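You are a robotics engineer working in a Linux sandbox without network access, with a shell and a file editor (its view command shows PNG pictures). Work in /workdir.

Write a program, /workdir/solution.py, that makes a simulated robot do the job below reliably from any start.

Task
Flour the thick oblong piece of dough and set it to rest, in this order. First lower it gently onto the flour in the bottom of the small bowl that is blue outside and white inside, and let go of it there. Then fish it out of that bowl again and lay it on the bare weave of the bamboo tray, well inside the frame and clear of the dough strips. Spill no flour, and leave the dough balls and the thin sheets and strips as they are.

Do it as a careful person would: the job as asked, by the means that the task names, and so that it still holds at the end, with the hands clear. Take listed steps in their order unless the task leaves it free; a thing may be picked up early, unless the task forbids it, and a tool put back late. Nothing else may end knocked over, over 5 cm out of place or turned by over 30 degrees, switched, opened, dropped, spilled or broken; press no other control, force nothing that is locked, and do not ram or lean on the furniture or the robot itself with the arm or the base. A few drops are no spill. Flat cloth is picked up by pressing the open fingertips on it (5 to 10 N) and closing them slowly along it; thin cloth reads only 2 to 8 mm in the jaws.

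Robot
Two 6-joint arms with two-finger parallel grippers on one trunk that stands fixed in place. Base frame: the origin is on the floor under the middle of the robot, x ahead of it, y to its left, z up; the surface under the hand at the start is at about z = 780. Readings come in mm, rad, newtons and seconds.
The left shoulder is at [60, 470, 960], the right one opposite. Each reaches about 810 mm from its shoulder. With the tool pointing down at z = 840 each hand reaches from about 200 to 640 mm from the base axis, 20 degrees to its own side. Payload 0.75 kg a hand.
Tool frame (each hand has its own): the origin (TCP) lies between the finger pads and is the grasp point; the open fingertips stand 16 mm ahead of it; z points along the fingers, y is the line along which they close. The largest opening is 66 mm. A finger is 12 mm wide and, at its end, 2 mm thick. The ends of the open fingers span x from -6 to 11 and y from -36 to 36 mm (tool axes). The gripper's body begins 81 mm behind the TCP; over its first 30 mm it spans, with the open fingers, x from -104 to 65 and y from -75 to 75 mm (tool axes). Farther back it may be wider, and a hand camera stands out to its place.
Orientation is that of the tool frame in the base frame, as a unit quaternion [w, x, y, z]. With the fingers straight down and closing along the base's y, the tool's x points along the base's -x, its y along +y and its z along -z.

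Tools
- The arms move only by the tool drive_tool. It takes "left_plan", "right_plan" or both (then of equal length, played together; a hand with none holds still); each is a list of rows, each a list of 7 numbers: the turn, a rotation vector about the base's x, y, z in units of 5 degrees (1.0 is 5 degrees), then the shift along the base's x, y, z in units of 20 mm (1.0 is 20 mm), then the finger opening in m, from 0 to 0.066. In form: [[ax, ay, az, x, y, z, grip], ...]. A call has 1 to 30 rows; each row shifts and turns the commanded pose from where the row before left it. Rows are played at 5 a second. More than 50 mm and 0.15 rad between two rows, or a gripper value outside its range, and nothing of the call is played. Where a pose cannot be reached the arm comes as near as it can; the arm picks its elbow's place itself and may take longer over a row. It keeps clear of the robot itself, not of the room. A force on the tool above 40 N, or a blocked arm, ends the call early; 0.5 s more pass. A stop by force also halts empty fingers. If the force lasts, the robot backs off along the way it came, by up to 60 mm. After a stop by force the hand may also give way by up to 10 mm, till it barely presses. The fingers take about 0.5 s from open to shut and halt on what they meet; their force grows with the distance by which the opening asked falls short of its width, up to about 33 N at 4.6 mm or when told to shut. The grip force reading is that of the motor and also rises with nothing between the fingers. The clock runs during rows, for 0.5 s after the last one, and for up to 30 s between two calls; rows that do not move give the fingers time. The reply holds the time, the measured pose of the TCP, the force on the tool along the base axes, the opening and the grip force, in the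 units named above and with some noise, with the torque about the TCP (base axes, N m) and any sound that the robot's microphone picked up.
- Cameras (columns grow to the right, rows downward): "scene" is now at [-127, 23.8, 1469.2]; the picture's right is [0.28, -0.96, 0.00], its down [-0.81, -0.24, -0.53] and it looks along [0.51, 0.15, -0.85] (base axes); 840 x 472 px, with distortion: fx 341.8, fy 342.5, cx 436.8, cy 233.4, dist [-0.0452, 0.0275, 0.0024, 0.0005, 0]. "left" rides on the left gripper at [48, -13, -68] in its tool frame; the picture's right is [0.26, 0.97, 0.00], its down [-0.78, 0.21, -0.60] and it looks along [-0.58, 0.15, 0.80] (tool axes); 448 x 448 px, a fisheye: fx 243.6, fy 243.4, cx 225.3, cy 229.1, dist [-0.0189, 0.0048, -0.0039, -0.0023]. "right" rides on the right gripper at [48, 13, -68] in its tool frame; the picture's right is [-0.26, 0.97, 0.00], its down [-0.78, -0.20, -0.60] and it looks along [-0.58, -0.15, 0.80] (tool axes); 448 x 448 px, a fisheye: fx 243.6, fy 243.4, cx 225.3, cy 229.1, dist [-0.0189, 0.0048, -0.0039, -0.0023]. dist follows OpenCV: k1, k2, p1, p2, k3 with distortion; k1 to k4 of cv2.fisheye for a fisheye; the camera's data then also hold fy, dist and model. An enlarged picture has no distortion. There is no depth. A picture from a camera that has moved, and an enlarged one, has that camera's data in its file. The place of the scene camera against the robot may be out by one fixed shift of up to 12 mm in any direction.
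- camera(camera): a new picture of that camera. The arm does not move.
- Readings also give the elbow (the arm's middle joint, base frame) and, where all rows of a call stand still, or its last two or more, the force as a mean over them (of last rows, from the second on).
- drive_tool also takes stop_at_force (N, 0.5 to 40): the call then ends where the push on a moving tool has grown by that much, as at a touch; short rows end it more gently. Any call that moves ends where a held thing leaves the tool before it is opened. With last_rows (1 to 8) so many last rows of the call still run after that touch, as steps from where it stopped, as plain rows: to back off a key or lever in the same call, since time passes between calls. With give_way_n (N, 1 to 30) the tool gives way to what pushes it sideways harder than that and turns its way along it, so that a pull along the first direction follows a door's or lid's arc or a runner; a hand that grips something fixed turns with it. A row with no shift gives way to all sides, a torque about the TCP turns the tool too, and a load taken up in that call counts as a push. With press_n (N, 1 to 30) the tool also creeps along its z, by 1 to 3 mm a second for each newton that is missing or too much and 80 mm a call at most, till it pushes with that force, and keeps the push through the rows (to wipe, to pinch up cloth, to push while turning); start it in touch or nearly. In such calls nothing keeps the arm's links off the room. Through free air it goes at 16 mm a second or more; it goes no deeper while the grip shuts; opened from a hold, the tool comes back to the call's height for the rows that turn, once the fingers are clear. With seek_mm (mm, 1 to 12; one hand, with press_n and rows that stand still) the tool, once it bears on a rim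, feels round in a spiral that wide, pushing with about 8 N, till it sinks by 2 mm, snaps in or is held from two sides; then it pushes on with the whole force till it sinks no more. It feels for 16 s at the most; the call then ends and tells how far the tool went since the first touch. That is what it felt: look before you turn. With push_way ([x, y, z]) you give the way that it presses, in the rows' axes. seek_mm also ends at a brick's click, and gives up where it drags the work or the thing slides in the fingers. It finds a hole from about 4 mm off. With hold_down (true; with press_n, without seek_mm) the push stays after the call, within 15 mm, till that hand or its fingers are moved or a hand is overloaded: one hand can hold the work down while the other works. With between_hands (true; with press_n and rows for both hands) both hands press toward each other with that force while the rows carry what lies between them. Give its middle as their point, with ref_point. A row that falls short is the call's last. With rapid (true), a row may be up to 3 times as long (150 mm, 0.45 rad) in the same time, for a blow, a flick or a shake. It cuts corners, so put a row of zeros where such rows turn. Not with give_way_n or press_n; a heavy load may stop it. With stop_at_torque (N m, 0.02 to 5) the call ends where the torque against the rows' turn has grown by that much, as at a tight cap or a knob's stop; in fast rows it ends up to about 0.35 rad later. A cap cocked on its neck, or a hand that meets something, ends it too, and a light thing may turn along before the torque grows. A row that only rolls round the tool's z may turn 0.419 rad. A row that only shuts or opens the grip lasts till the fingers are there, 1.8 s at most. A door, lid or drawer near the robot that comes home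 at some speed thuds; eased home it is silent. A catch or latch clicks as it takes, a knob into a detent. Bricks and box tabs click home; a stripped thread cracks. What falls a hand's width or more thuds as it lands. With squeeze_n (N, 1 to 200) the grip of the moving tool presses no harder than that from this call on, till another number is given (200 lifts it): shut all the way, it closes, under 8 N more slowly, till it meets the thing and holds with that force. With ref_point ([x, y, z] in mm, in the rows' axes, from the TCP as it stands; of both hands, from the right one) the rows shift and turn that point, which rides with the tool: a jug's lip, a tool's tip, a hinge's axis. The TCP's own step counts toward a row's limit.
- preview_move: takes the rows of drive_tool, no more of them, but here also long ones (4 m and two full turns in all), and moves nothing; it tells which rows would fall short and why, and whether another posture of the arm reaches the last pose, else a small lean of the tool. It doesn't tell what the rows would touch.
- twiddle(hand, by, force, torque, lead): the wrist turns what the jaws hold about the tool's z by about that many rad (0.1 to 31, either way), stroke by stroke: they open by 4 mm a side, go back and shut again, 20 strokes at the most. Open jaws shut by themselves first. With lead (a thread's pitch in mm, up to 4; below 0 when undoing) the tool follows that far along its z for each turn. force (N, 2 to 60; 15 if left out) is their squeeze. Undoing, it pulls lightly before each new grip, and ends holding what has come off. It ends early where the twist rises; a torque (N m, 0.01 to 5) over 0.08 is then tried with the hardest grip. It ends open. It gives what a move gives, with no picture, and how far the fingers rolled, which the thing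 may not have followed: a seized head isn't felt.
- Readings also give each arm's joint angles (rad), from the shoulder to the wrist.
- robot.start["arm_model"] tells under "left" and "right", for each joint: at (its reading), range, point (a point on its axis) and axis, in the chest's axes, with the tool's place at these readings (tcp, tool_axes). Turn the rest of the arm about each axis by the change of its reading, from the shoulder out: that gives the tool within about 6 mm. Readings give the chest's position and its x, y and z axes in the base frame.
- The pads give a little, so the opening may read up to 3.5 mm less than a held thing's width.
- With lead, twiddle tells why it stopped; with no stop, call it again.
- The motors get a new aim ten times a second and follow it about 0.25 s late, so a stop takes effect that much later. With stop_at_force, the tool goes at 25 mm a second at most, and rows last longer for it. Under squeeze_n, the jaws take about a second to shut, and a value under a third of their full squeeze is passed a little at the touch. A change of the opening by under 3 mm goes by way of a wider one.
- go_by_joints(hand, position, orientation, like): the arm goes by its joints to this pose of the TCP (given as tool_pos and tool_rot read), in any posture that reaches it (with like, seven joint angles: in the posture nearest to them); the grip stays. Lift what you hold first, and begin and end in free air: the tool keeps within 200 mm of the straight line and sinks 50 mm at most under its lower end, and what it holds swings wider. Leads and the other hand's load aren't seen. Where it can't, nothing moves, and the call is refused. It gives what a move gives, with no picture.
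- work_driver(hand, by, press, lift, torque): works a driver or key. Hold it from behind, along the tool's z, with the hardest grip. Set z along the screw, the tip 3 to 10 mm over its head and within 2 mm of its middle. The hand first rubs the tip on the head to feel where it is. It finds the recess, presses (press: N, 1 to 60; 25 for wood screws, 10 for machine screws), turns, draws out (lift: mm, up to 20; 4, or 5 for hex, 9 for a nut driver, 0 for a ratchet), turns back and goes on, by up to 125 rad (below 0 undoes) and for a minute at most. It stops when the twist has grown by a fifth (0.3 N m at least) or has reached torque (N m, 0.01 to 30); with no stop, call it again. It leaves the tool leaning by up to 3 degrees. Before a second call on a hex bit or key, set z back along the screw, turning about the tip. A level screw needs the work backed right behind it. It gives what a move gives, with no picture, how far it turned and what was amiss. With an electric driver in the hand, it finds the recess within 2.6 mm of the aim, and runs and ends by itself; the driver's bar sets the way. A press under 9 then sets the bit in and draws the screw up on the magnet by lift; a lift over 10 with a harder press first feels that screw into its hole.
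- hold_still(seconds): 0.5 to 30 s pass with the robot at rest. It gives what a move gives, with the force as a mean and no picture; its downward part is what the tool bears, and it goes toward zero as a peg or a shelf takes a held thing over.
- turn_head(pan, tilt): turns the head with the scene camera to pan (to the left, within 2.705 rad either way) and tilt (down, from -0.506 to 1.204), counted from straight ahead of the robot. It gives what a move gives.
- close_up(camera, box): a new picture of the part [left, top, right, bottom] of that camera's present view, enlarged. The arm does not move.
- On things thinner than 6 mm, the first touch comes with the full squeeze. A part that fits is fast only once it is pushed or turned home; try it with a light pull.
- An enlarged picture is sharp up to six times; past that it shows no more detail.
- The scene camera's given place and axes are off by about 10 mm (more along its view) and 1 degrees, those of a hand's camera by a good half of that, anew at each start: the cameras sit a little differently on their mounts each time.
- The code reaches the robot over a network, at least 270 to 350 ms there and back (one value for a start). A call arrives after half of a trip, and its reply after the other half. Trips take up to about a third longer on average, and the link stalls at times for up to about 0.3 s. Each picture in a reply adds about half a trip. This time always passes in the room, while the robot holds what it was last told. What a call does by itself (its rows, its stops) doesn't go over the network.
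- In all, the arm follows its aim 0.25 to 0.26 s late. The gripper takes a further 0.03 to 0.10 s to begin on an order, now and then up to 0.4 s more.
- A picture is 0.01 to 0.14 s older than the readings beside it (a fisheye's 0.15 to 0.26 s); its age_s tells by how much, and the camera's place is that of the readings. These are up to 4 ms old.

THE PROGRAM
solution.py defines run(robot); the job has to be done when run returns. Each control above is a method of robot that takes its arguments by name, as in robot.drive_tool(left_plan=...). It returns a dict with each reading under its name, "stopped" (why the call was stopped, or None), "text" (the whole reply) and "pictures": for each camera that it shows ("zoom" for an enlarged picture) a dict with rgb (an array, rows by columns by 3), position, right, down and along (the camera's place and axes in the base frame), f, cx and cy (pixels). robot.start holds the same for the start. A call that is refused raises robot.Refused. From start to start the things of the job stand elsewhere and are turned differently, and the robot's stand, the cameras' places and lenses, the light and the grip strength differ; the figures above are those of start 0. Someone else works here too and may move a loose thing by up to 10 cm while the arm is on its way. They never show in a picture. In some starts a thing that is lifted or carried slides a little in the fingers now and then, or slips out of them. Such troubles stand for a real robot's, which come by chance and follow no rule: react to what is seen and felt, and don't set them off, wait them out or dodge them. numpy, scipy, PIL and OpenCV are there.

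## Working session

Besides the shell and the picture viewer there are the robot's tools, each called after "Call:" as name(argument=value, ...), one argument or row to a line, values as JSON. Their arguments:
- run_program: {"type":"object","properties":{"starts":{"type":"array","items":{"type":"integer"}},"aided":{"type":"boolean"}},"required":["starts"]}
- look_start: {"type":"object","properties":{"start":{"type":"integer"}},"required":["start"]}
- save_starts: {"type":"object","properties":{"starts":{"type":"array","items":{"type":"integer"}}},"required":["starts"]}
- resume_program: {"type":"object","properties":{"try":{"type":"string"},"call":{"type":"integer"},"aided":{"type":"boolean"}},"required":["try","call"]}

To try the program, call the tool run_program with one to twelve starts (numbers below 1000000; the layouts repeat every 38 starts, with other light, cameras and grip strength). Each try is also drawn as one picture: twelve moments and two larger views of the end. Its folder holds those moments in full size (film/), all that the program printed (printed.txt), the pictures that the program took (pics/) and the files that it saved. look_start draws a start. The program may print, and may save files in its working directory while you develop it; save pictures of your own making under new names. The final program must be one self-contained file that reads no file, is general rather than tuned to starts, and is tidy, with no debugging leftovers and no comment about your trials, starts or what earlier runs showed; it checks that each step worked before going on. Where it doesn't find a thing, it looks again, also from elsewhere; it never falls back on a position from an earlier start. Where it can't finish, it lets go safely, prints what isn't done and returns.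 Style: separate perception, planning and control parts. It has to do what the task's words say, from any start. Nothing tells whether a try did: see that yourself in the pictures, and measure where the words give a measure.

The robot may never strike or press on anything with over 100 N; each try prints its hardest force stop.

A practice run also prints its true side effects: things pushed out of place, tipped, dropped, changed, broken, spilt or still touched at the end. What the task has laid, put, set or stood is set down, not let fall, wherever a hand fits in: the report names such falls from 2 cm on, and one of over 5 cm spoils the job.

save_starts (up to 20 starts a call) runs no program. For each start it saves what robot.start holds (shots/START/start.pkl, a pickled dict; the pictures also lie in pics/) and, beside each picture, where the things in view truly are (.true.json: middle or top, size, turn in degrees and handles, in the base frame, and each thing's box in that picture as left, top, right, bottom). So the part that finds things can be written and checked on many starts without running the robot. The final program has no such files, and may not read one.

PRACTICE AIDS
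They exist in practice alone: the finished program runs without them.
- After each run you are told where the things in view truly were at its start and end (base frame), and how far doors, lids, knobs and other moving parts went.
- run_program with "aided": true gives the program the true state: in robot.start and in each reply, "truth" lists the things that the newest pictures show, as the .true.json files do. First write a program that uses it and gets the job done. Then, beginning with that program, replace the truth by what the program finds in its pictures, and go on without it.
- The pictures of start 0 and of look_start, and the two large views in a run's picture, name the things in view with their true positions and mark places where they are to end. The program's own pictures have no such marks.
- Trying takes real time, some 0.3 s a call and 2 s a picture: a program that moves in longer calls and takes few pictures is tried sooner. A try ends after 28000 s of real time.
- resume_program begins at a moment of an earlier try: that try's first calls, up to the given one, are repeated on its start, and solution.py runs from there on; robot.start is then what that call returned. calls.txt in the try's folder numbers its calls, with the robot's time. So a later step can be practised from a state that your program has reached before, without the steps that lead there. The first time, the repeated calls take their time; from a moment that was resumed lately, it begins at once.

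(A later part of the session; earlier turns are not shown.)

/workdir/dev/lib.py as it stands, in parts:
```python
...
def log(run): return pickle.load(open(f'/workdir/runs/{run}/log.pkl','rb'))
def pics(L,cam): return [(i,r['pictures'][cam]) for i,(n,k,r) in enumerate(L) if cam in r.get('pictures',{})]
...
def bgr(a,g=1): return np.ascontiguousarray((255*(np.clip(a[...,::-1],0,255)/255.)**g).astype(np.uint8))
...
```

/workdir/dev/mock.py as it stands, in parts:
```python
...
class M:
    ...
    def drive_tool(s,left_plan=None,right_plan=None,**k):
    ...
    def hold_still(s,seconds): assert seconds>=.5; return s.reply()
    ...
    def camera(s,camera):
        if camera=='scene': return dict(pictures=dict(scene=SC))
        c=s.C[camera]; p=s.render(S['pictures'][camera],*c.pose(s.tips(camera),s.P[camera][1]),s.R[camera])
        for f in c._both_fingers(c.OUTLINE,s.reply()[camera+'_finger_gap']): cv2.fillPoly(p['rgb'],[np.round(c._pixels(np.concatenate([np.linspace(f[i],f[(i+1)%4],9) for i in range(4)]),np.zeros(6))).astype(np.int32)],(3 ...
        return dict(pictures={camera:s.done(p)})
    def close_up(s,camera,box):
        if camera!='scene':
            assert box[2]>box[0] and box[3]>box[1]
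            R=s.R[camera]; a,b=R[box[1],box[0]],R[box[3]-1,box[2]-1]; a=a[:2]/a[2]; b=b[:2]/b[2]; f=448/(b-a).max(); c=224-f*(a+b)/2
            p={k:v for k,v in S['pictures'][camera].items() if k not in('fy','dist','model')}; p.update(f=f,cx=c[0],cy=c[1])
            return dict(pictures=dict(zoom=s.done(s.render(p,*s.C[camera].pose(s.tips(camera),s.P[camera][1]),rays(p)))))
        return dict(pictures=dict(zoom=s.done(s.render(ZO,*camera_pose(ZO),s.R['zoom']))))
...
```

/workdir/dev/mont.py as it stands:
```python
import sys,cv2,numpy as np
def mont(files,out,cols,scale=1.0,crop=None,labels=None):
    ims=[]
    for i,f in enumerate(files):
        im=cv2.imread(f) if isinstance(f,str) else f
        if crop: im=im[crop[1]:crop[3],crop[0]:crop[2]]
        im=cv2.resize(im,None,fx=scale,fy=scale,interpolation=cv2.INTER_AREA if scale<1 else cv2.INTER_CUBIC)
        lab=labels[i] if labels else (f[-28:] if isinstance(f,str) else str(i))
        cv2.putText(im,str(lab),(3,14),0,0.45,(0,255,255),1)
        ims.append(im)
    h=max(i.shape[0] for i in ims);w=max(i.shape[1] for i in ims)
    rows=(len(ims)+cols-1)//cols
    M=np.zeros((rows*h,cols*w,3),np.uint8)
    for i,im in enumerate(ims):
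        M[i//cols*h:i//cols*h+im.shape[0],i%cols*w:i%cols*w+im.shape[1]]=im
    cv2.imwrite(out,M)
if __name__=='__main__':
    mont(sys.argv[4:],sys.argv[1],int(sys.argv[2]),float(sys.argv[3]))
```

```bash
cd /workdir && cat src/f_plan.py src/e_scene.py; cat dev/mkx.py dev/x9.py dev/x_base.py dev/probe.py dev/wrap.py; ls runs
```

```text
# ======================================================================
# Planning
# ======================================================================

Grasp = namedtuple("Grasp", "place yaw width")
Site = namedtuple("Site", "place z in_bowl")

OPEN_LEAN = np.radians(30.0)     # the most that the fingers lean on open ground
BOWL_LEAN = np.radians(20.0)     # and in the bowl, where more would bring the hand onto the rim
LEAN_SLACK = np.radians(6.0)     # allowed on top where a close look moves the goal


def site_at(scene, place):
    if np.linalg.norm(place - scene.bowl) < 50:
        return Site(scene.bowl, BOWL_Z, True)
    on_tray = depth_inside(cv2.convexHull(np.float32(scene.weave)), [place])[0] > 0
    return Site(place, WEAVE_Z if on_tray else TABLE_Z, False)


def posture(arm, site, yaw):
    """Axes and least lean of a hand whose level jaws close across the yaw."""
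    tips = at_height(site.place, site.z)
    middle = outward_yaw(arm, site.place) + np.pi
    heading = middle + wrap(yaw - middle, np.pi)
    for lean in np.radians(np.arange(0.0, 45.0, 0.5)):
        axes = tool_axes(heading, -lean)
        if arm.spare_reach(tips, axes) >= 0:
            break
    return axes, lean


def outward_yaw(arm, place):
    return bearing(place - arm.shoulder[:2])


def lean_at(arm, site, yaw=None):
    return posture(arm, site, outward_yaw(arm, site.place) if yaw is None else yaw)[1]


def can_work_at(arm, site, yaw=None):
    return lean_at(arm, site, yaw) <= (BOWL_LEAN if site.in_bowl else OPEN_LEAN)


def yaw_for(arms, site):
    """The way to lay the dough so that each of the arms that can work there does so with little lean."""
    arms = [arm for arm in arms if can_work_at(arm, site)] or arms[:1]

    def cost(yaw):
        turns = [wrap(yaw - outward_yaw(arm, site.place), np.pi) for arm in arms]
        return max(lean_at(arm, site, yaw) for arm in arms) + 0.02 * np.sum(np.square(turns))

    return min(np.radians(np.arange(0.0, 180.0, 5.0)), key=cost)


def span_across(outline, place, yaw, band):
    """The dough's two edges along the closing line, within a band about that line."""
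    along, across = ((outline - place) @ np.array([direction(yaw), direction(yaw + np.pi / 2)]).T).T
    across = across[np.abs(along) < band]
    return (across.min(), across.max()) if len(across) else (-FULL_GAP, FULL_GAP)


def centred_grasp(outline, place, yaw, band):
    low, high = span_across(outline, place, yaw, band)
    return Grasp(place + direction(yaw + np.pi / 2) * (low + high) / 2, yaw, high - low)


def plan_grasp(dough):
    """Across the dough where it is narrowest near its middle; in a bowl, across its length at the deepest place."""
    outline, bowl = dough
    middle = middle_of(outline)
    if bowl is not None:
        moments = cv2.moments(cv2.convexHull((outline - middle).astype(np.float32)))
        yaw = bearing((moments["mu20"] - moments["mu02"], 2 * moments["mu11"])) / 2
        shift = 0.7 * (bowl - middle) @ direction(yaw)
        return centred_grasp(outline, middle + shift * direction(yaw), yaw, 8.0)
    grasps = [centred_grasp(outline, middle + shift * direction(yaw), yaw, 8.0)
              for yaw in np.radians(np.arange(0.0, 180.0, 2.0)) for shift in np.arange(-12.0, 12.1, 2.0)]
    return min(grasps, key=lambda grasp: grasp.width + 0.03 * np.sum((grasp.place - middle) ** 2))


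def grid(centre, half, step):
    xs, ys = (np.arange(-h, h + 1, step) for h in np.broadcast_to(half, 2))
    return np.stack(np.meshgrid(xs, ys), -1).reshape(-1, 2) + centre


def overreach(arm, places):
    return np.maximum(0.0, np.linalg.norm(places - arm.shoulder[:2], axis=-1) - arm.kinematics.reach + 10)


def tray_site(arms, weave):
    """A place on the bare weave, far from the frame and the strips and in easy reach."""
    places = grid(middle_of(weave), 220.0, 8.0)
    room = depth_inside(weave, places)
    strain = np.min([overreach(arm, places) for arm in arms], axis=0)
    score = np.minimum(room, 90 + 0.4 * (room - 90)) - 0.004 * strain ** 2
    return Site(places[np.argmax(score)], WEAVE_Z, False)


def relay_site(arms, scene, dough):
    """Bare table where one hand can leave the dough for the other."""
    places = grid(TABLE_FRONT + (50.0, 0.0), (70.0, 200.0), 8.0)
    room = lookup(scene.free_room(dough), scene.top.pixel(places)[None])[0]
    room = np.minimum(room, np.linalg.norm(places - scene.bowl, axis=1) - RIM_RADIUS - 15)
    score = np.minimum(room, 75 + 0.1 * (room - 75)) - sum(0.002 * overreach(arm, places) ** 2 for arm in arms)
    return Site(places[np.argmax(score)], TABLE_Z, False)


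def detour(scene, start, goal):
    """A point to pass on the way, so that the load stays over the table and the tray."""
    top = scene.top
    free = bare_table(top) | (np.linalg.norm(top.xy - start, axis=-1) < DOUGH_RADIUS + 10)
    free |= ndimage.distance_transform_edt(~top.mask(scene.weave)) * top.step < 50
    sight = at_height(scene.bowl, RIM_Z) - scene.view.position
    behind_bowl = scene.bowl + sight[:2] * (TABLE_Z - RIM_Z) / sight[2]
    free |= np.linalg.norm(top.xy - behind_bowl, axis=-1) < RIM_RADIUS + 22
    room = ndimage.distance_transform_edt(free) * top.step
    points = grid((start + goal) / 2, np.abs(goal - start) / 2, 15.0)
    cost = 0.0
    for end in (start, goal):
        leg = np.linspace(end, points, 20)
        crowding = np.maximum(0.0, 1 - lookup(room, top.pixel(leg)) / 90).mean(0)
        cost = cost + np.linalg.norm(points - end, axis=1) * (1 + 4 * crowding)
    return points[np.argmin(cost)]


class Scene:
    """What one picture of the head camera shows of the table."""

    CENTRE = np.array([600.0, 130.0])
    HALF = np.array([480.0, 650.0])

    def __init__(self, view):
        self.view = view
        self.top = TopView(view, self.CENTRE, self.HALF, TABLE_Z + DOUGH_THICKNESS, 2.0)
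        self.bowl = find_bowl(view, TABLE_FRONT, (300.0, 500.0))
        self.weave = find_weave(self.top)
        self.complete = self.bowl is not None and self.weave is not None

    def dough(self, shoulders, expected):
        """The dough, looked for wherever a hand could get to, or None."""
        in_bowl = find_dough_in_bowl(self.view, self.bowl)
        if in_bowl is not None and expected is not None and np.linalg.norm(expected - self.bowl) < 150:
            return in_bowl
        in_the_open = find_dough(self.top, 0.45, shoulders[:, :2], 750.0)
        return in_bowl if in_the_open is None else in_the_open

    def free_room(self, dough):
        """A map of the distance to things other than the table, the tray and the dough itself."""
        free = bare_table(self.top) | (np.linalg.norm(self.top.xy - dough, axis=-1) < DOUGH_RADIUS + 10)
        return ndimage.distance_transform_edt(free) * self.top.step
# mkx.py run call side xfile 'PLAN=...'
from lib import *
import os
r,c,side,xf,extra=sys.argv[1:6]; L=log(r); d=[p['dbg'] for i,p in pics(L,side) if i<int(c) and 'dbg' in p][-1]
bw=find_bowl(View(L[5][2]['pictures']['zoom']),TABLE_FRONT,(300.,500.))
os.system('/workdir/dev/build.sh')
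open('/workdir/solution.py','a').write(f"\nAM={L[0][2]['arm_model']!r}\nERR={d['err'].tolist()}\nMNT={d['mount'].tolist()}\nBW={bw.tolist()}\n{extra}\n"+open(xf).read())

def _run(robot):
    link=Link(robot)
    pk={c:link.call('camera',camera=c)['pictures'][c] for c in(SIDE,'scene')}
    link.readings=dict(robot.start,pictures=pk,arm_model=AM)
    a=Arm(link,SIDE); a.error=HandError(a.shoulder,ERR); a.camera.error=np.array(MNT); a.asked_gap=2.5; a.holding=True
    P,R=a.pose; u,v=View(pk['scene']).project(np.array([*BW,795.]))
    def zoom(): link.call('close_up',camera='scene',box=[int(u-32),int(v-32),int(u+32),int(v+32)])
    def show():
        a.move(at_height(P,830),R,7.); a.move(at_height(P,880),R,12.); a.move(at_height(P+(0,-130 if SIDE=='right' else 130,0),885),R); zoom()
    def down():
        a.move(at_height(P,880),R); a.move(at_height(P,835),R,8.); a.move(at_height(P,820),R,5.)
    for n,(z,g,zg) in enumerate(PLAN):
        if n: down()
        if a.tips[2]>z+1.5: a.ease_down(z+1,z)
        a.let_go(g); show(); a.let_go(GAP); down(); a.ease_down(zg,zg); a.grip()
        show()
import numpy as np, pickle, time
from scipy.spatial.transform import Rotation as Rot
np.set_printoptions(precision=2,suppress=True,linewidth=200)
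DOWN=np.diag([-1.,1,-1])
def RZ(a): return Rot.from_rotvec([0,0,np.radians(a)]).as_matrix()
def pose(r,h):
    q=r[h+'_tool_rot']; return np.array(r[h+'_tool_pos'],float),Rot.from_quat(list(q[1:])+[q[0]]).as_matrix()
class X:
    def __init__(s,robot):
        s.robot=robot; s.r=robot.start; s.log=[('start',{},s.r)]
        s.cmd={h:pose(s.r,h) for h in('left','right')}; s.g={'left':.066,'right':.066}
    def call(s,name,**k):
        t=time.time()
        r=getattr(s.robot,name)(**k); s.log.append((name,k,r))
        if 'left_tool_pos' in r: s.r=r
        print(len(s.log)-1,name,'t',r.get('t'),'stopped',(r.get('stopped') or '')[:70],list(r.get('pictures',{})))
        return r
    def show(s,h):
        p,R=pose(s.r,h); cp,cR=s.cmd[h]
        print('   ',h,'p',p,'err',p-cp,'rot',np.degrees(Rot.from_matrix(R@cR.T).as_rotvec()),'F',s.r[h+'_force'],'gap',s.r[h+'_finger_gap'],s.r[h+'_finger_force'],s.r[h+'_joint angles'])
    def rows(s,h,p,R,step=35,hold=0,g=None,n=None):
        cp,cR=s.cmd[h]; d=np.array(p,float)-cp; w=Rot.from_matrix(R@cR.T).as_rotvec()
        if g is not None: s.g[h]=g
        n=n or int(max(1,np.ceil(np.linalg.norm(d)/step),np.ceil(np.linalg.norm(w)/0.13)))
        s.cmd[h]=(np.array(p,float),R)
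        return [[*(np.degrees(w)/5/n),*(d/20/n),s.g[h]]]*n+[[0,0,0,0,0,0,s.g[h]]]*hold
    def go(s,h,p,R,step=35,hold=0,g=None,**k):
        rows=[[float(v) for v in r] for r in s.rows(h,p,R,step,hold,g)]
        r=s.call('drive_tool',**{h+'_plan':rows},**k); s.show(h); return r
    def truth(s,name):
        for _,_,r in s.log[::-1]:
            for t in (r.get('truth') or []):
                if isinstance(t,dict) and t.get('name')==name: return t
    def dough(s):
        t=s.truth('flattened dough piece'); print('    dough',t['centre'],t['top_z'],np.array(t['corners']).astype(int).tolist())
    def save(s): pickle.dump(s.log,open('log.pkl','wb'))
    def zoom(s,P,half):
        c=[r['pictures']['scene'] for _,_,r in s.log if 'scene' in r.get('pictures',{})][-1]
        d=np.array(P)-c['position']; z=d@c['along']; u=c['cx']+c['f']*(d@c['right'])/z; v=c['cy']+c['f']*(d@c['down'])/z
        k=half*c['f']/z
        return s.call('close_up',camera='scene',box=[int(max(0,u-k)),int(max(0,v-k)),int(u+k),int(v+k)])
def run(robot):
    x=X(robot)
    try: main(x)
    finally: x.save()
import numpy as np, pickle
def run(robot):
    L=[('start',{},robot.start)]
    for c in ('left','right','scene'): L.append(('camera',{},robot.camera(camera=c)))
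    p=L[-1][2]['pictures']['scene']
    b=[t for t in L[-1][2]['truth'] if t['name']=='cereal bowl'][0]['centre']
    d=np.array([b[0],b[1],795.])-p['position']; z=d@p['along']; u=p['cx']+p['f']*(d@p['right'])/z; v=p['cy']+p['f']*(d@p['down'])/z
    L.append(('z',{},robot.close_up(camera='scene',box=[int(u-32),int(v-32),int(u+32),int(v+32)])))
    L.append(('z',{},robot.close_up(camera='left',box=[110,30,340,260])))
    pickle.dump(L,open('log.pkl','wb'))

# ---------------- dev wrapper ----------------
from copy import copy
import pickle, traceback, time as _time
np.set_printoptions(precision=1,suppress=True,linewidth=200)
_log=[]; _seen={}
_call=Link.call
def _c(self,name,**k):
    r=_call(self,name,**k); _log.append((name,k,r))
    if r.get('stopped'): print('   STOP',r['stopped'][:90])
    if 'ound' in r.get('text','') or 'thud' in r.get('text',''): print('   SOUND',[l for l in r['text'].split('\n') if 'ound' in l or 'thud' in l])
    if r.get('pictures'): print(f'[{len(_log)-1}] pic',list(r['pictures']))
    for t in r.get('truth') or []:
        if t['name'] in('flattened dough piece','cereal bowl','bamboo tray') and (t['name'] not in _seen or np.linalg.norm(np.array(t['centre'])-_seen[t['name']])>1.5):
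            _seen[t['name']]=np.array(t['centre']); print('      TRUE',t['name'],t['centre'],t.get('top_z',''))
    return r
Link.call=_c
_move=Arm.move
def _m(self,tips,axes,step=30.):
    q0=self._joints(); l0=self.lead.copy(); goal=list(self._path(tips,axes,step))[-1]
    try: _move(self,tips,axes,step)
    finally:
        q1=self._joints(); _log[-1][2]['dbg']=dict(side=self.side,q0=q0,l0=l0,q1=q1,l1=self.lead.copy(),qg=self.kinematics.inverse(*goal,q1))
        p,R=self.pose; h,t=split_axes(R)
        print(f'[{len(_log)-1}] t{self.link.readings["t"]:.0f}',self.side[0],p,'err',p-tips,'rot',np.degrees(rotation_vector(R@axes.T)),f'hd {np.degrees(h):.0f} lean {np.degrees(np.linalg.norm(t)):.0f}','F',self._reading('force').round(),'gap',self._reading('finger_gap'),self._reading('finger_force'))
Arm.move=_m
def _wrapf(name,fmt):
    f=globals()[name]
    def g(*a,**k):
        r=f(*a,**k); print('   ',name,fmt(r,a)); return r
    globals()[name]=g
_wrapf('plan_grasp',lambda r,a:f'{r.place} yaw {np.degrees(r.yaw):.0f} w {r.width:.1f} mid {middle_of(a[0][0])} area {cv2.contourArea(a[0][0].astype(np.float32)):.0f}')
_wrapf('fit_hand_error',lambda r,a:f'{np.degrees(r[0].tilt)} {r[0].lift[2]:.1f} bowl {r[1]} misfit {r[2]:.2f} mount {a[0].error}')
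_wrapf('see_bowl',lambda r,a:r)
def _wrapm(name):
    f=getattr(Arm,name)
    def g(self,*a,**k):
        f(self,*a,**k); print(f'[{len(_log)-1}] t{self.link.readings["t"]:.0f}',name,np.array(a),self.tips,'F',self._reading('force').round(),'gap',self._reading('finger_gap'),self._reading('finger_force'))
    setattr(Arm,name,g)
_wrapm('sink');_wrapm('grip');_wrapm('let_go')
for _n in('tray_site','relay_site','detour','lies_as_before','site_at'): _wrapf(_n,lambda r,a:r)
_wrapf('yaw_for',lambda r,a:round(np.degrees(r)))
_fd=find_dough; _tops=[]
def find_dough(top,*a):
    r=_fd(top,*a); t=copy(top); t.rgb=np.clip(t.rgb+.5,0,255).astype(np.uint8); d=dict(t.__dict__); d.pop('xy'); _tops.append((len(_log)-1,d,a,r and r[0])); return r
_fb=find_dough_in_bowl
def find_dough_in_bowl(view,bowl):
    r=_fb(view,bowl); t=TopView(view,bowl,74.,802.,1.); t.rgb=np.clip(t.rgb+.5,0,255).astype(np.uint8); d=dict(t.__dict__); d.pop('xy'); _tops.append((len(_log)-1,d,'bowl',r and r[0])); return r
_view=Arm.view
def _v(self,shot,*a):
    shot.picture['dbg']=dict(mount=self.camera.error,err=np.r_[np.degrees(self.error.tilt),self.error.lift[2]],gap=shot.gap,loaded=shot.loaded); return _view(self,shot,*a)
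Arm.view=_v
_run=run
def run(robot):
    _log.append(('start',{},robot.start))
    try: _run(robot)
    except Exception: print(traceback.format_exc())
    finally:
        pickle.dump(_log,open('log.pkl','wb')); pickle.dump(_tops,open('tops.pkl','wb')); print('\n'*3000)
003_start19
004_start2
005_start2
006_start2
007_start2
008_start2
009_start2
009_start9
010_start0
010_start14
010_start19
010_start2
010_start28
010_start8
011_start14
012_start2
012_start28
012_start8
013_start2
013_start28
013_start8
014_start8
015_start8
016_start14
016_start2
016_start8
017_start2
018_start2
019_start0
019_start1
019_start19
019_start3
019_start5
019_start8
020_start19
020_start3
020_start4
020_start5
020_start6
020_start7
021_start19
021_start3
021_start4
021_start5
021_start6
021_start7
022_start7
023_start7
024_start7
025_start7
026_start3
027_start7
028_start3
029_start3
030_start10
030_start11
030_start24
030_start3
030_start6
030_start7
031_start7
032_start7
033_start3
034_start3
```

```bash
cd /workdir && cat dev/lg.sh dev/rep.sh dev/lib.py; sed -n 70,112p runs/030_start3/calls.txt | cut -c1-200; bash dev/lg.sh 030_start3 | sed -n 60,125p | cut -c1-220
```

```text
#!/bin/bash
grep -v '^$' /workdir/runs/$1/printed.txt | sed -n "${2:-p}" | grep -v 'pic\|site_at' | sed 's/flattened dough piece/D/; s/rot \[[^]]*\]//' | cut -c1-140
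#!/bin/bash
cd /workdir; for d in runs/$1_*; do echo "== $d"; grep -n 'Looking\|Done\|Not done\|STOP\|SOUND\|Trace\|Error' $d/printed.txt | cut -c1-130 | head -${2:-8}; done
import glob,pickle,json,sys,time
for f in sorted(glob.glob('/workdir/src/*.py')): exec(open(f).read())
from mont import mont
np.set_printoptions(precision=2,suppress=True,linewidth=200)
def start(s): return pickle.load(open(f'/workdir/shots/{s}/start.pkl','rb'))
def truth(s):
    T={}
    for c in ['scene','left','right']:
        for t in json.load(open(f'/workdir/shots/{s%38}/pics/000_{c}.true.json'))['things']: T.setdefault(t['name'],t)
    return T
def log(run): return pickle.load(open(f'/workdir/runs/{run}/log.pkl','rb'))
def pics(L,cam): return [(i,r['pictures'][cam]) for i,(n,k,r) in enumerate(L) if cam in r.get('pictures',{})]
def pose(r,h):
    q=r[h+'_tool_rot']; return np.array(r[h+'_tool_pos'],float),Rotation.from_quat(list(q[1:])+[q[0]]).as_matrix()
def last(L,i):
    while 'left_tool_pos' not in L[i][2]: i-=1
    return L[i][2]
def bgr(a,g=1): return np.ascontiguousarray((255*(np.clip(a[...,::-1],0,255)/255.)**g).astype(np.uint8))
class _Lk: pass
def hview(L,i):
    """hand view of call i as the program had it"""
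    side,p=list(L[i][2]['pictures'].items())[0]
    lk=_Lk(); lk.readings=L[0][2]; a=Arm(lk,side)
    d=p.get('dbg')
    if d is None:
        d=dict([q['dbg'] for j,q in pics(L,side) if j<i and 'dbg' in q][-1]); d['gap']=last(L,i)[side+'_finger_gap']; d['loaded']=d['gap']<15
    a.camera.error=d['mount']; a.error=HandError(a.shoulder,d['err'])
    return a.view(Shot(p,d['gap'],d['loaded']))
def true(L,i,name='flatt'):
    for j in range(i%len(L),-1,-1):
        for t in L[j][2].get('truth') or []:
            if t['name'].startswith(name): return t
def gray(f,lo,hi): return cv2.applyColorMap(np.clip((f-lo)/(hi-lo)*255,0,255).astype(np.uint8),cv2.COLORMAP_TURBO)
70 124.4 s drive_tool
71 124.8 s camera
72 126.3 s drive_tool
73 126.6 s camera
74 128.0 s drive_tool
75 128.4 s camera
76 129.9 s drive_tool
77 130.3 s camera
78 132.2 s drive_tool
79 133.9 s drive_tool
80 135.2 s drive_tool
81 136.2 s drive_tool
82 139.8 s drive_tool
83 142.6 s drive_tool
84 144.1 s drive_tool
85 147.4 s drive_tool
86 147.8 s close_up
87 152.2 s drive_tool
88 152.6 s camera
89 153.3 s close_up
90 155.0 s drive_tool
91 155.4 s camera
92 156.0 s close_up
93 158.1 s drive_tool
94 159.9 s drive_tool
95 161.4 s drive_tool
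96 162.5 s drive_tool
97 163.6 s drive_tool
98 166.6 s drive_tool
99 167.9 s drive_tool
100 170.0 s drive_tool
101 171.4 s drive_tool
102 174.0 s drive_tool
103 177.6 s drive_tool
104 178.1 s close_up
105 180.2 s drive_tool
106 182.1 s drive_tool
107 183.2 s drive_tool
108 184.3 s drive_tool
109 185.7 s hold_still
110 186.8 s drive_tool
111 187.9 s drive_tool
112 191.4 s drive_tool
    fit_hand_error [ 1.7  0.3 -1.3] -0.2 bowl [303.7 139.9] misfit 0.68 mount [-8.4 -4.8  0.7 -0.5 -0.3 -0.3]
    fit_hand_error [ 1.7  0.3 -1.3] -0.2 bowl [303.7 140. ] misfit 0.68 mount [-8.4 -4.8  0.7 -0.5 -0.3 -0.3]
[53] t96 l [299.1 162.7 896.8] err [ 2.6 -2.2  2.8]  hd 127 lean 2 F [ -1.  -0. -10.] gap 35.7 0.1
[54] t99 l [300.9 -39.9 892.8] err [  0.3   2.  -11.2]  hd 80 lean 0 F [-12.  26.  -5.] gap 65.6 0.1
    plan_grasp [303.5 -54.6] yaw 82 w 22.1 mid [302.3 -66.6] area 3551
[56] t101 l [303.9 -54.5 873.3] err [ 0.4  0.2 -0.7]  hd 82 lean 1 F [ 3. -5.  6.] gap 65.6 0.1
    plan_grasp [304.  -56.5] yaw 82 w 24.1 mid [302.5 -66.4] area 3623
[58] t104 l [302.2 -54.2 828.2] err [-1.9  2.3 -1.8]  hd 82 lean 1 F [-5. 12.  3.] gap 65.6 0.1
    plan_grasp [304.4 -54.5] yaw 84 w 22.9 mid [302.7 -66.4] area 3657
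[60] t106 l [301.  -51.1 805.1] err [-3.4  3.4 -4.9]  hd 84 lean 1 F [-2.  2.  4.] gap 65.6 0.0
    plan_grasp [304.6 -57.1] yaw 78 w 24.4 mid [303. -67.] area 3696
[62] t108 l [307.3 -58.2 796.3] err [ 2.7 -1.   1.3]  hd 78 lean 1 F [-12.  24.   2.] gap 40.8 0.0
[63] t109 sink [13.3] [308.7 -61.4 786.8] F [ 0. -2.  4.] gap 40.8 0.1
[64] t110 sink [-1.8] [308.9 -61.2 786.1] F [-4.  7.  3.] gap 40.8 0.0
      TRUE D [309.0, -60.0, 789.0] 811.0
[66] t116 grip [] [308.  -58.2 781.4] F [-10.  23.   1.] gap 3.3 12.9
      TRUE D [308.0, -59.0, 828.0] 852.0
[67] t118 l [306.8 -58.3 822.2] err [-1.1 -0.1  0.2]  hd 78 lean 0 F [-1.  2. -9.] gap 2.9 12.0
      TRUE D [308.0, -60.0, 876.0] 902.0
[68] t120 l [306.4 -59.  871.8] err [-0.4 -0.7 -2.2]  hd 78 lean 2 F [  9. -18.  -4.] gap 2.9 11.4
    yaw_for 130
    detour [300.6 -41.9]
      TRUE D [307.0, -41.0, 882.0] 908.0
[69] t122 l [305.2 -39.9 877. ] err [4.6 2.  3. ]  hd 115 lean 2 F [ 15. -28.   0.] gap 2.6 11.5
      TRUE D [305.0, 157.0, 892.0] 918.0
[70] t124 l [302.8 156.5 887.5] err [-3.4 -1.8 13.5]  hd 130 lean 1 F [ 10. -13.  -1.] gap 2.5 11.1
    see_bowl [304.9 140.5]
      TRUE D [308.0, 142.0, 875.0] 902.0
[72] t126 l [305.4 141.9 870.8] err [ 0.4  1.4 -3.2]  hd 130 lean 0 F [-9. 12. -1.] gap 2.5 11.5
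    see_bowl [304.5 140.3]
      TRUE D [306.0, 142.0, 872.0] 899.0
[74] t128 l [303.4 141.7 867.9] err [-1.1  1.4 -2.1]  hd 130 lean 0 F [ 4. -2.  6.] gap 2.5 10.7
    see_bowl [304.4 140.5]
      TRUE D [305.0, 142.0, 861.0] 888.0
[76] t130 l [302.9 141.1 857.2] err [-1.5  0.6 -0.8]  hd 130 lean 0 F [ 2. -4.  6.] gap 2.5 11.8
    see_bowl [304.7 140.2]
      TRUE D [306.0, 141.0, 837.0] 864.0
[78] t132 l [303.6 141.  832.9] err [-1.1  0.9 -0.1]  hd 130 lean 0 F [ 2. -2.  6.] gap 2.5 10.7
      TRUE D [307.0, 140.0, 817.0] 844.0
[79] t134 l [304.9 140.1 812.9] err [ 0.2 -0.1 -0.1]  hd 130 lean 0 F [ 2. -3.  5.] gap 2.5 11.1
      TRUE D [307.0, 141.0, 811.0] 836.0
[80] t135 sink [7.9] [304.8 140.8 805.2] F [ 1. -3.  6.] gap 2.5 10.9
      TRUE D [306.0, 141.0, 809.0] 834.0
[81] t136 sink [2.] [304.3 141.4 802.5] F [-2.  2.  4.] gap 2.5 11.5
      TRUE D [305.0, 142.0, 804.0] 827.0
[82] t140 let_go [40.] [304.4 141.3 802.5] F [-1.  2. -1.] gap 40.2 0.1
[83] t143 l [308.1 137.6 876.6] err [ 3.8 -3.6  2.6]  hd 130 lean 1 F [-0.  1. -9.] gap 40.2 0.0
[84] t144 l [308.6 137.  908.1] err [ 0.5 -0.6  0.1]  hd 130 lean 1 F [-1.  1. -9.] gap 40.2 0.2
[85] t147 l [ 300.8  558.  1042. ] err [ 0.9 -2.1  2. ]  hd 180 lean 0 F [-8. -4. -8.] gap 40.2 0.0
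    plan_grasp [302.5 139.5] yaw -60 w 28.6 mid [299.6 139.6] area 2704
    tray_site Site(place=array([628.5, 476.5]), z=789.0, in_bowl=False)
[87] t152 l [302.6 145.4 902.2] err [-2.1  5.4 -1.8]  hd 121 lean 1 F [-9. 12. -1.] gap 66.2 0.0
    plan_grasp [302.4 139.6] yaw -58 w 17.0 mid [299.3 139. ] area 2698
[90] t155 l [303.5 138.7 873.2] err [ 1.1 -0.8 -0.8]  hd 122 lean 0 F [ 3. -2.  6.] gap 66.2 0.2
    plan_grasp [301.9 138.4] yaw -50 w 17.7 mid [301.1 138.2] area 2881
[93] t158 l [299.6 140.1 838.7] err [-2.3  1.7 -1.3]  hd 130 lean 0 F [-0. -0.  5.] gap 40.0 0.0
[94] t160 l [303.  138.7 815.4] err [ 1.1  0.3 -0.6]  hd 130 lean 0 F [0. 0. 5.] gap 40.0 0.1
[95] t161 sink [8.4] [303.3 138.6 807.2] F [ 2. -3.  5.] gap 40.0 0.0
[96] t162 sink [2.] [303.  138.6 805.9] F [ 1. -1.  5.] gap 40.0 0.1
[97] t164 sink [2.] [303.2 138.4 804.3] F [ 2. -3.  4.] gap 40.0 0.1
      TRUE D [303.0, 141.0, 803.0] 825.0
[99] t168 grip [] [301.5 138.1 802.6] F [ 0. -1.  5.] gap 3.0 11.0
      TRUE D [305.0, 138.0, 844.0] 871.0
[100] t170 l [304.4 135.3 846.5] err [ 2.9 -2.8  3.5]  hd 130 lean 0 F [ -2.  -0. -10.] gap 3.0 10.4
      TRUE D [306.0, 138.0, 871.0] 899.0
[101] t171 l [305.2 135.9 874. ] err [ 0.9  0.5 -0. ]  hd 130 lean 0 F [-3. -0. -9.] gap 3.0 10.4
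```

```bash
cd /workdir && cat > dev/mkrep.py <<'EOF'
# mkrep.py run first last  -> replay drive calls first..last with zooms after each
from lib import *
r,a,b=sys.argv[1],int(sys.argv[2]),int(sys.argv[3]); L=log(r)
calls=[(i,L[i][0],json.loads(json.dumps(L[i][1]))) for i in range(a,b+1) if L[i][0]=='drive_tool']
open('/workdir/solution.py','w').write(f'''import numpy as np, pickle
CALLS={calls!r}
def run(robot):
    L=[('start',{{}},robot.start)]
    L.append(('camera',{{}},robot.camera(camera='scene')))
    p=L[-1][2]['pictures']['scene']
    for i,n,k in CALLS:
        r=getattr(robot,n)(**k); L.append((n,k,r)); print(i,r['left_tool_pos'],r['left_finger_gap'],r['left_finger_force'],r['stopped'])
        if i>=94: L.append(('z',{{}},robot.close_up(camera='left',box=[130,90,320,280])))
    pickle.dump(L,open('log.pkl','wb'))
''')
EOF
cd dev && python mkrep.py 030_start3 91 97 && cat mont.py hz.py
```

```text
import sys,cv2,numpy as np
def mont(files,out,cols,scale=1.0,crop=None,labels=None):
    ims=[]
    for i,f in enumerate(files):
        im=cv2.imread(f) if isinstance(f,str) else f
        if crop: im=im[crop[1]:crop[3],crop[0]:crop[2]]
        im=cv2.resize(im,None,fx=scale,fy=scale,interpolation=cv2.INTER_AREA if scale<1 else cv2.INTER_CUBIC)
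        lab=labels[i] if labels else (f[-28:] if isinstance(f,str) else str(i))
        cv2.putText(im,str(lab),(3,14),0,0.45,(0,255,255),1)
        ims.append(im)
    h=max(i.shape[0] for i in ims);w=max(i.shape[1] for i in ims)
    rows=(len(ims)+cols-1)//cols
    M=np.zeros((rows*h,cols*w,3),np.uint8)
    for i,im in enumerate(ims):
        M[i//cols*h:i//cols*h+im.shape[0],i%cols*w:i%cols*w+im.shape[1]]=im
    cv2.imwrite(out,M)
if __name__=='__main__':
    mont(sys.argv[4:],sys.argv[1],int(sys.argv[2]),float(sys.argv[3]))
# hand zooms in the bowl
from lib import *
ims=[];lab=[]
for a in sys.argv[1:]:
  for d in sorted(glob.glob(f'/workdir/runs/{a}*')):
    r=d.split('/')[-1]; L=log(r); Z=[(i,p) for i,p in pics(L,'zoom') if p['rgb'].shape[1]==448]
    if Z: i,p=Z[-1]; ims.append(bgr(p['rgb'])); lab.append(f'{r} {i}')
mont(ims,'/tmp/m.png',3 if len(ims)<7 else 4,.9 if len(ims)<7 else .7,labels=lab)
```

Call:
resume_program(
  try="030_start3",
  call=90,
  aided=true,
)

```text
start 3: the program ran to its end; ended at 166 s after 10 calls; force stops 0; side effects: something was spilt; picture: runs/035_start3/film.png
truly, at the start (base frame, mm): flattened dough piece middle [427.0, -215.0, 784.0]; cereal bowl middle [303.0, 143.0, 814.0], turned -30.0 degrees; bamboo tray middle [680.0, 440.0, 796.0], turned -95.0 degrees; floury dough bowl middle [608.0, 58.0, 827.0], turned -90.0 degrees; dough lump middle [616.0, 74.0, 827.0]; purple spatula middle [522.0, -296.0, 784.0], turned -151.0 degrees
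truly, at the end (base frame, mm): flattened dough piece middle [305.0, 142.0, 803.0]; cereal bowl middle [303.0, 143.0, 814.0], turned -30.0 degrees; bamboo tray middle [680.0, 440.0, 796.0], turned -95.0 degrees; pasta machine crank middle [503.0, -495.0, 871.0], turned to -0.0 degrees (shut 0.0, open 360.0); floury dough bowl middle [608.0, 58.0, 827.0], turned -90.0 degrees; left wide noodle roller middle [563.0, -599.0, 887.0], turned to 0.0 degrees (shut 0.0, open 360.0); right wide noodle roller middle [562.0, -616.0, 887.0], turned to 0.0 degrees (shut 0.0, open 360.0); dough lump middle [616.0, 74.0, 827.0]; left fine noodle roller middle [561.0, -635.0, 887.0], turned to 0.0 degrees (shut 0.0, open 360.0); plain roller middle [566.0, -548.0, 880.0], turned to -0.0 degrees (shut 0.0, open 360.0); right fine noodle roller middle [560.0, -652.0, 887.0], turned to 0.0 degrees (shut 0.0, open 360.0); thickness dial middle [668.0, -536.0, 880.0], turned to 45.0 degrees (shut 0.0, open 270.0)
truly, parts that move: pasta machine crank turns from 0 (shut) to 360 (open) degrees: -0 at the start, -0 to -0 on the way, -0 at the end; left wide noodle roller turns from 0 (shut) to 360 (open) degrees: 0 at the start, 0 to 0 on the way, 0 at the end; right wide noodle roller turns from 0 (shut) to 360 (open) degrees: 0 at the start, 0 to 0 on the way, 0 at the end; left fine noodle roller turns from 0 (shut) to 360 (open) degrees: 0 at the start, 0 to 0 on the way, 0 at the end; plain roller turns from 0 (shut) to 360 (open) degrees: -0 at the start, -0 to -0 on the way, -0 at the end; right fine noodle roller turns from 0 (shut) to 360 (open) degrees: 0 at the start, 0 to 0 on the way, 0 at the end; thickness dial turns from 0 (shut) to 270 (open) degrees: 45 at the start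, 45 to 45 on the way, 45 at the end
93 [300.3, 140.8, 855.7] 40.2 0.1 None
94 [303.1, 139.1, 831.7] 40.2 0.0 None
95 [303.3, 139.1, 823.8] 40.2 0.0 None
96 [303.2, 139.3, 821.7] 40.2 0.1 None
97 [303.3, 138.9, 820.1] 40.2 0.1 None
```

```bash
cd /workdir && tail -5 runs/035_start3/printed.txt; ls runs/035_start3; cd dev; python - <<'EOF'
from lib import *
L=log('035_start3'); Z=pics(L,'zoom')
mont([bgr(p['rgb']) for i,p in Z],'/tmp/m.png',2,1.2,labels=[str(i) for i,p in Z])
EOF
```

```text
93 [300.3, 140.8, 855.7] 40.2 0.1 None
94 [303.1, 139.1, 831.7] 40.2 0.0 None
95 [303.3, 139.1, 823.8] 40.2 0.0 None
96 [303.2, 139.3, 821.7] 40.2 0.1 None
97 [303.3, 138.9, 820.1] 40.2 0.1 None
calls.txt
film
film.png
log.pkl
pics
printed.txt
solution.py
```

View /tmp/m.png

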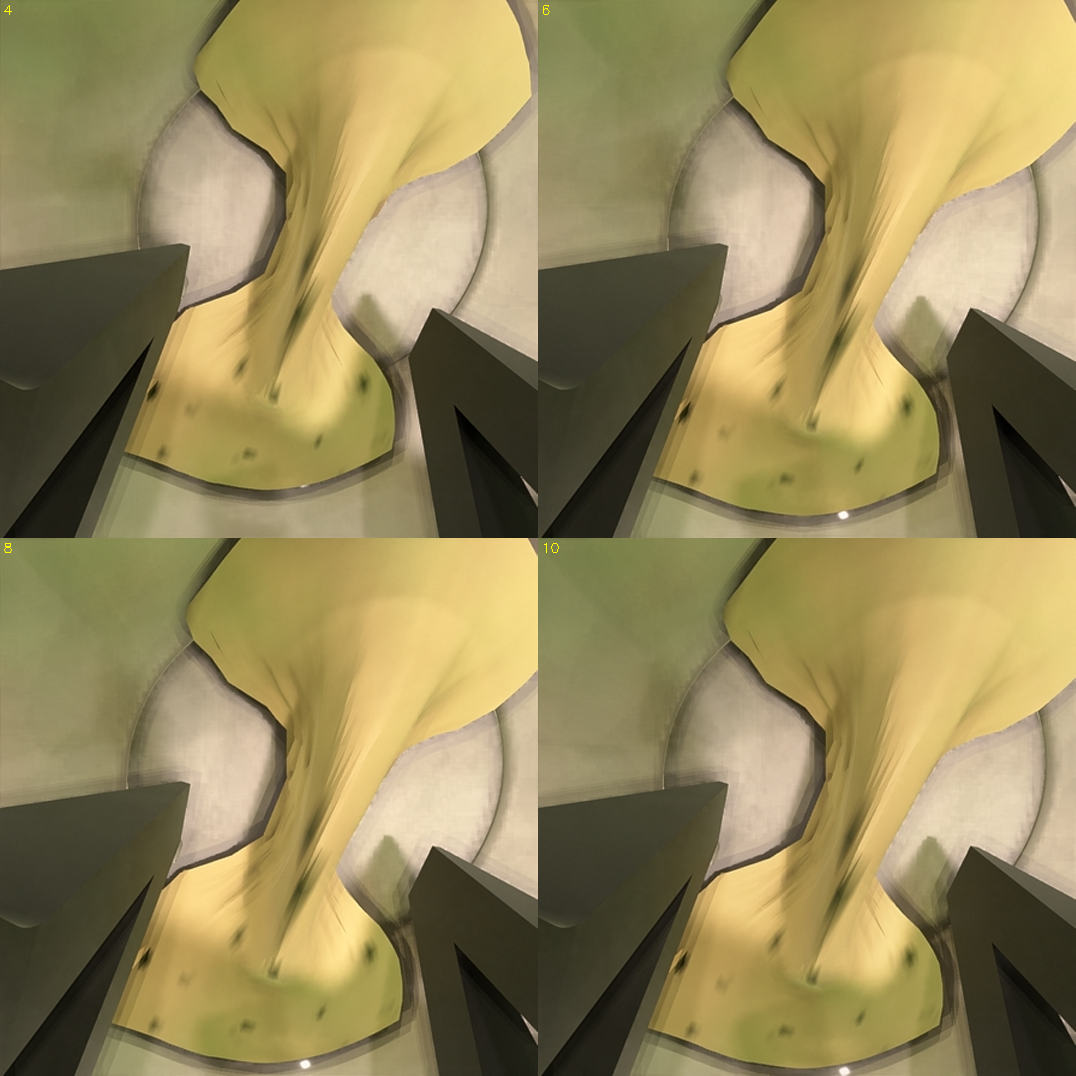

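```bash
cd /workdir && cat runs/035_start3/calls.txt; cat runs/034_start3/printed.txt runs/033_start3/printed.txt | head; cd dev; python - <<'EOF'
from lib import *
L=log('030_start3'); Z=[(f'030 {i}',p) for i,p in pics(L,'zoom') if i in(89,92)]+[(f'030 {i}',p) for i,p in pics(L,'left') if i in(77,91)]
L=log('034_start3'); Z+=[(f'034 {i}',p) for i,p in pics(L,'zoom')]
mont([cv2.resize(bgr(p['rgb']),(448,448)) for i,p in Z],'/tmp/m.png',3,1,labels=[str(i) for i,p in Z])
for n,k,r in log('035_start3')[-2:]: print(r['text'][-900:])
EOF
```

```text
1 1.7 s drive_tool
2 5.4 s drive_tool
3 6.8 s turn_head
4 7.2 s camera
5 7.7 s close_up
6 14.1 s drive_tool
7 14.4 s camera
8 16.6 s drive_tool
9 17.0 s camera
10 19.1 s drive_tool
11 19.4 s camera
12 21.2 s drive_tool
13 21.5 s camera
14 26.1 s drive_tool
15 29.4 s drive_tool
16 29.8 s camera
17 32.1 s drive_tool
18 32.6 s camera
19 34.7 s drive_tool
20 35.0 s camera
21 36.9 s drive_tool
22 37.3 s camera
23 39.1 s drive_tool
24 39.5 s camera
25 41.3 s drive_tool
26 42.3 s drive_tool
27 43.4 s drive_tool
28 47.5 s drive_tool
29 48.8 s drive_tool
30 50.9 s drive_tool
31 52.8 s drive_tool
32 55.3 s drive_tool
33 57.9 s drive_tool
34 60.2 s drive_tool
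35 62.2 s drive_tool
36 63.3 s drive_tool
37 64.3 s drive_tool
38 65.4 s drive_tool
39 66.5 s drive_tool
40 69.9 s drive_tool
41 73.3 s drive_tool
42 74.8 s drive_tool
43 78.9 s drive_tool
44 79.5 s close_up
45 83.5 s drive_tool
46 83.9 s camera
47 85.8 s drive_tool
48 86.3 s camera
49 88.1 s drive_tool
50 88.5 s camera
51 90.1 s drive_tool
52 90.5 s camera
53 96.0 s drive_tool
54 98.8 s drive_tool
55 99.1 s camera
56 101.0 s drive_tool
57 101.3 s camera
58 103.5 s drive_tool
59 103.9 s camera
60 105.6 s drive_tool
61 106.0 s camera
62 107.7 s drive_tool
63 109.4 s drive_tool
64 110.5 s drive_tool
65 114.3 s drive_tool
66 115.6 s drive_tool
67 117.7 s drive_tool
68 119.6 s drive_tool
69 121.9 s drive_tool
70 124.4 s drive_tool
71 124.8 s camera
72 126.3 s drive_tool
73 126.6 s camera
74 128.0 s drive_tool
75 128.4 s camera
76 129.9 s drive_tool
77 130.3 s camera
78 132.2 s drive_tool
79 133.9 s drive_tool
80 135.2 s drive_tool
81 136.2 s drive_tool
82 139.8 s drive_tool
83 142.6 s drive_tool
84 144.1 s drive_tool
85 147.4 s drive_tool
86 147.8 s close_up
87 152.2 s drive_tool
88 152.6 s camera
89 153.3 s close_up
90 155.0 s drive_tool
91 155.4 s camera
92 157.5 s drive_tool
93 159.4 s drive_tool
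94 159.8 s close_up
95 161.5 s drive_tool
96 161.9 s close_up
97 163.1 s drive_tool
98 163.5 s close_up
99 164.7 s drive_tool
100 165.2 s close_up
t: 164.7
left_tool_pos: [303.3, 138.9, 820.1]
left_tool_rot: [-0.002, 0.414, 0.91, -0.012]
left_force: [2.8, -2.2, 4.6]
left_ft_torque: [0.2, 0.2, -0.01]
left_finger_gap: 40.2
left_finger_force: 0.1
left_joint angles: [0.927, 0.421, 0.0, 1.836, 0.028, 0.878, 0.052]
left_elbow: [166.4, 329.4, 1211.6]
right_tool_pos: [302.2, -560.2, 1060.6]
right_tool_rot: [-0.03, -0.035, 0.999, -0.006]
right_force: [0.8, -0.9, 0.8]
right_ft_torque: [0.0, 0.01, -0.06]
right_finger_gap: 65.5
right_finger_force: 0.0
right_joint angles: [-0.332, -0.298, 0.0, 1.883, -0.033, 1.607, -0.401]
right_elbow: [29.6, -458.8, 1262.0]
left joints allow a turn about the tool's z of: [2.967, -2.967]
chest position: [-0.1, 0.1, 960.0]
chest axes: [[1.0, 0.0, 0.0], [0.0, 1.0, 0.0], [0.0, 0.0, 1.0]]
head pan, tilt: [0.098, 0.85]
1.94 times; it has an f, cx and cy of its own
```

View /tmp/m.png

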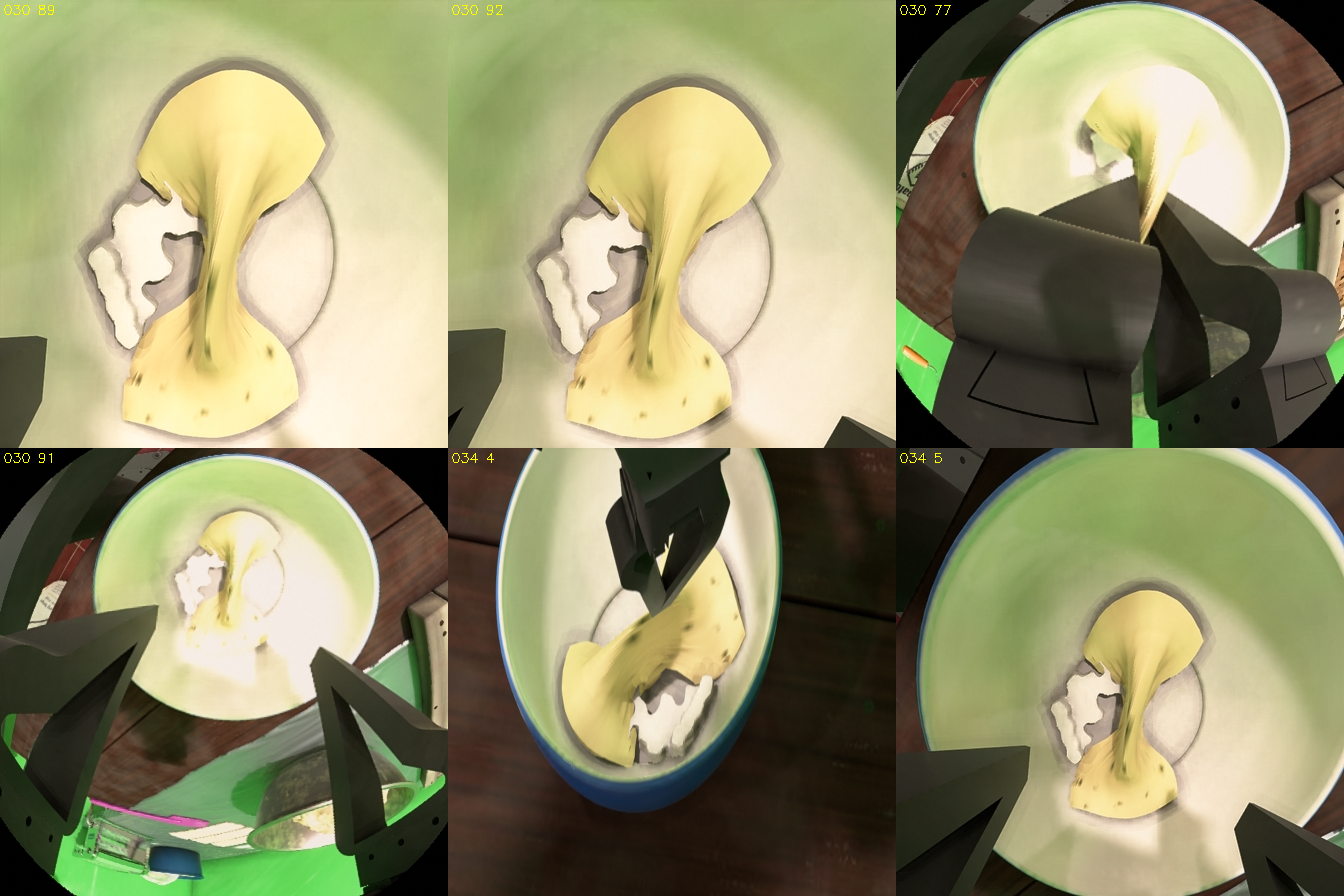

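View /workdir/runs/035_start3/film.png

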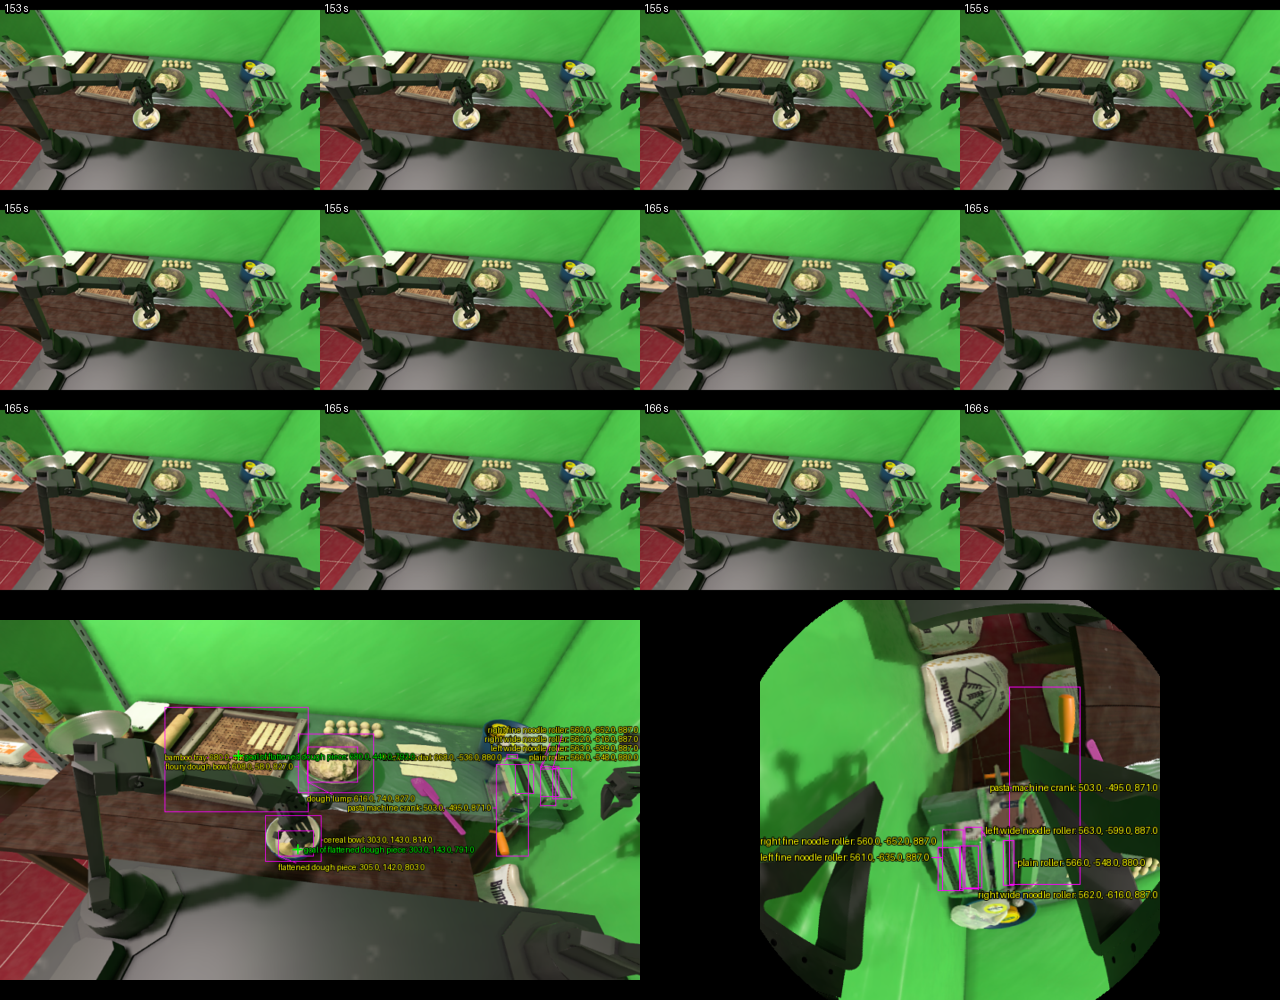

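```bash
cd /workdir && cat > solution.py <<'EOF'
import numpy as np, pickle
def run(robot):
    L=[('start',{},robot.start)]
    def z(t): L.append((t,{},robot.close_up(camera='left',box=[90,50,340,300])))
    def go(dz,g):
        r=robot.drive_tool(left_plan=[[0,0,0,0,0,dz/20/2,g]]*2); L.append(('d',{},r)); print(r['t'],r['left_tool_pos'],r['left_finger_gap']); z(f"{r['left_tool_pos'][2]-16:.0f}")
    z('a'); robot.hold_still(seconds=6); z('held')
    go(0,.04)
    for d in (10,10,10,6,6,5,5,4,4): go(-d,.04)
    pickle.dump(L,open('log.pkl','wb'))
EOF
```

```text
(no output)
```

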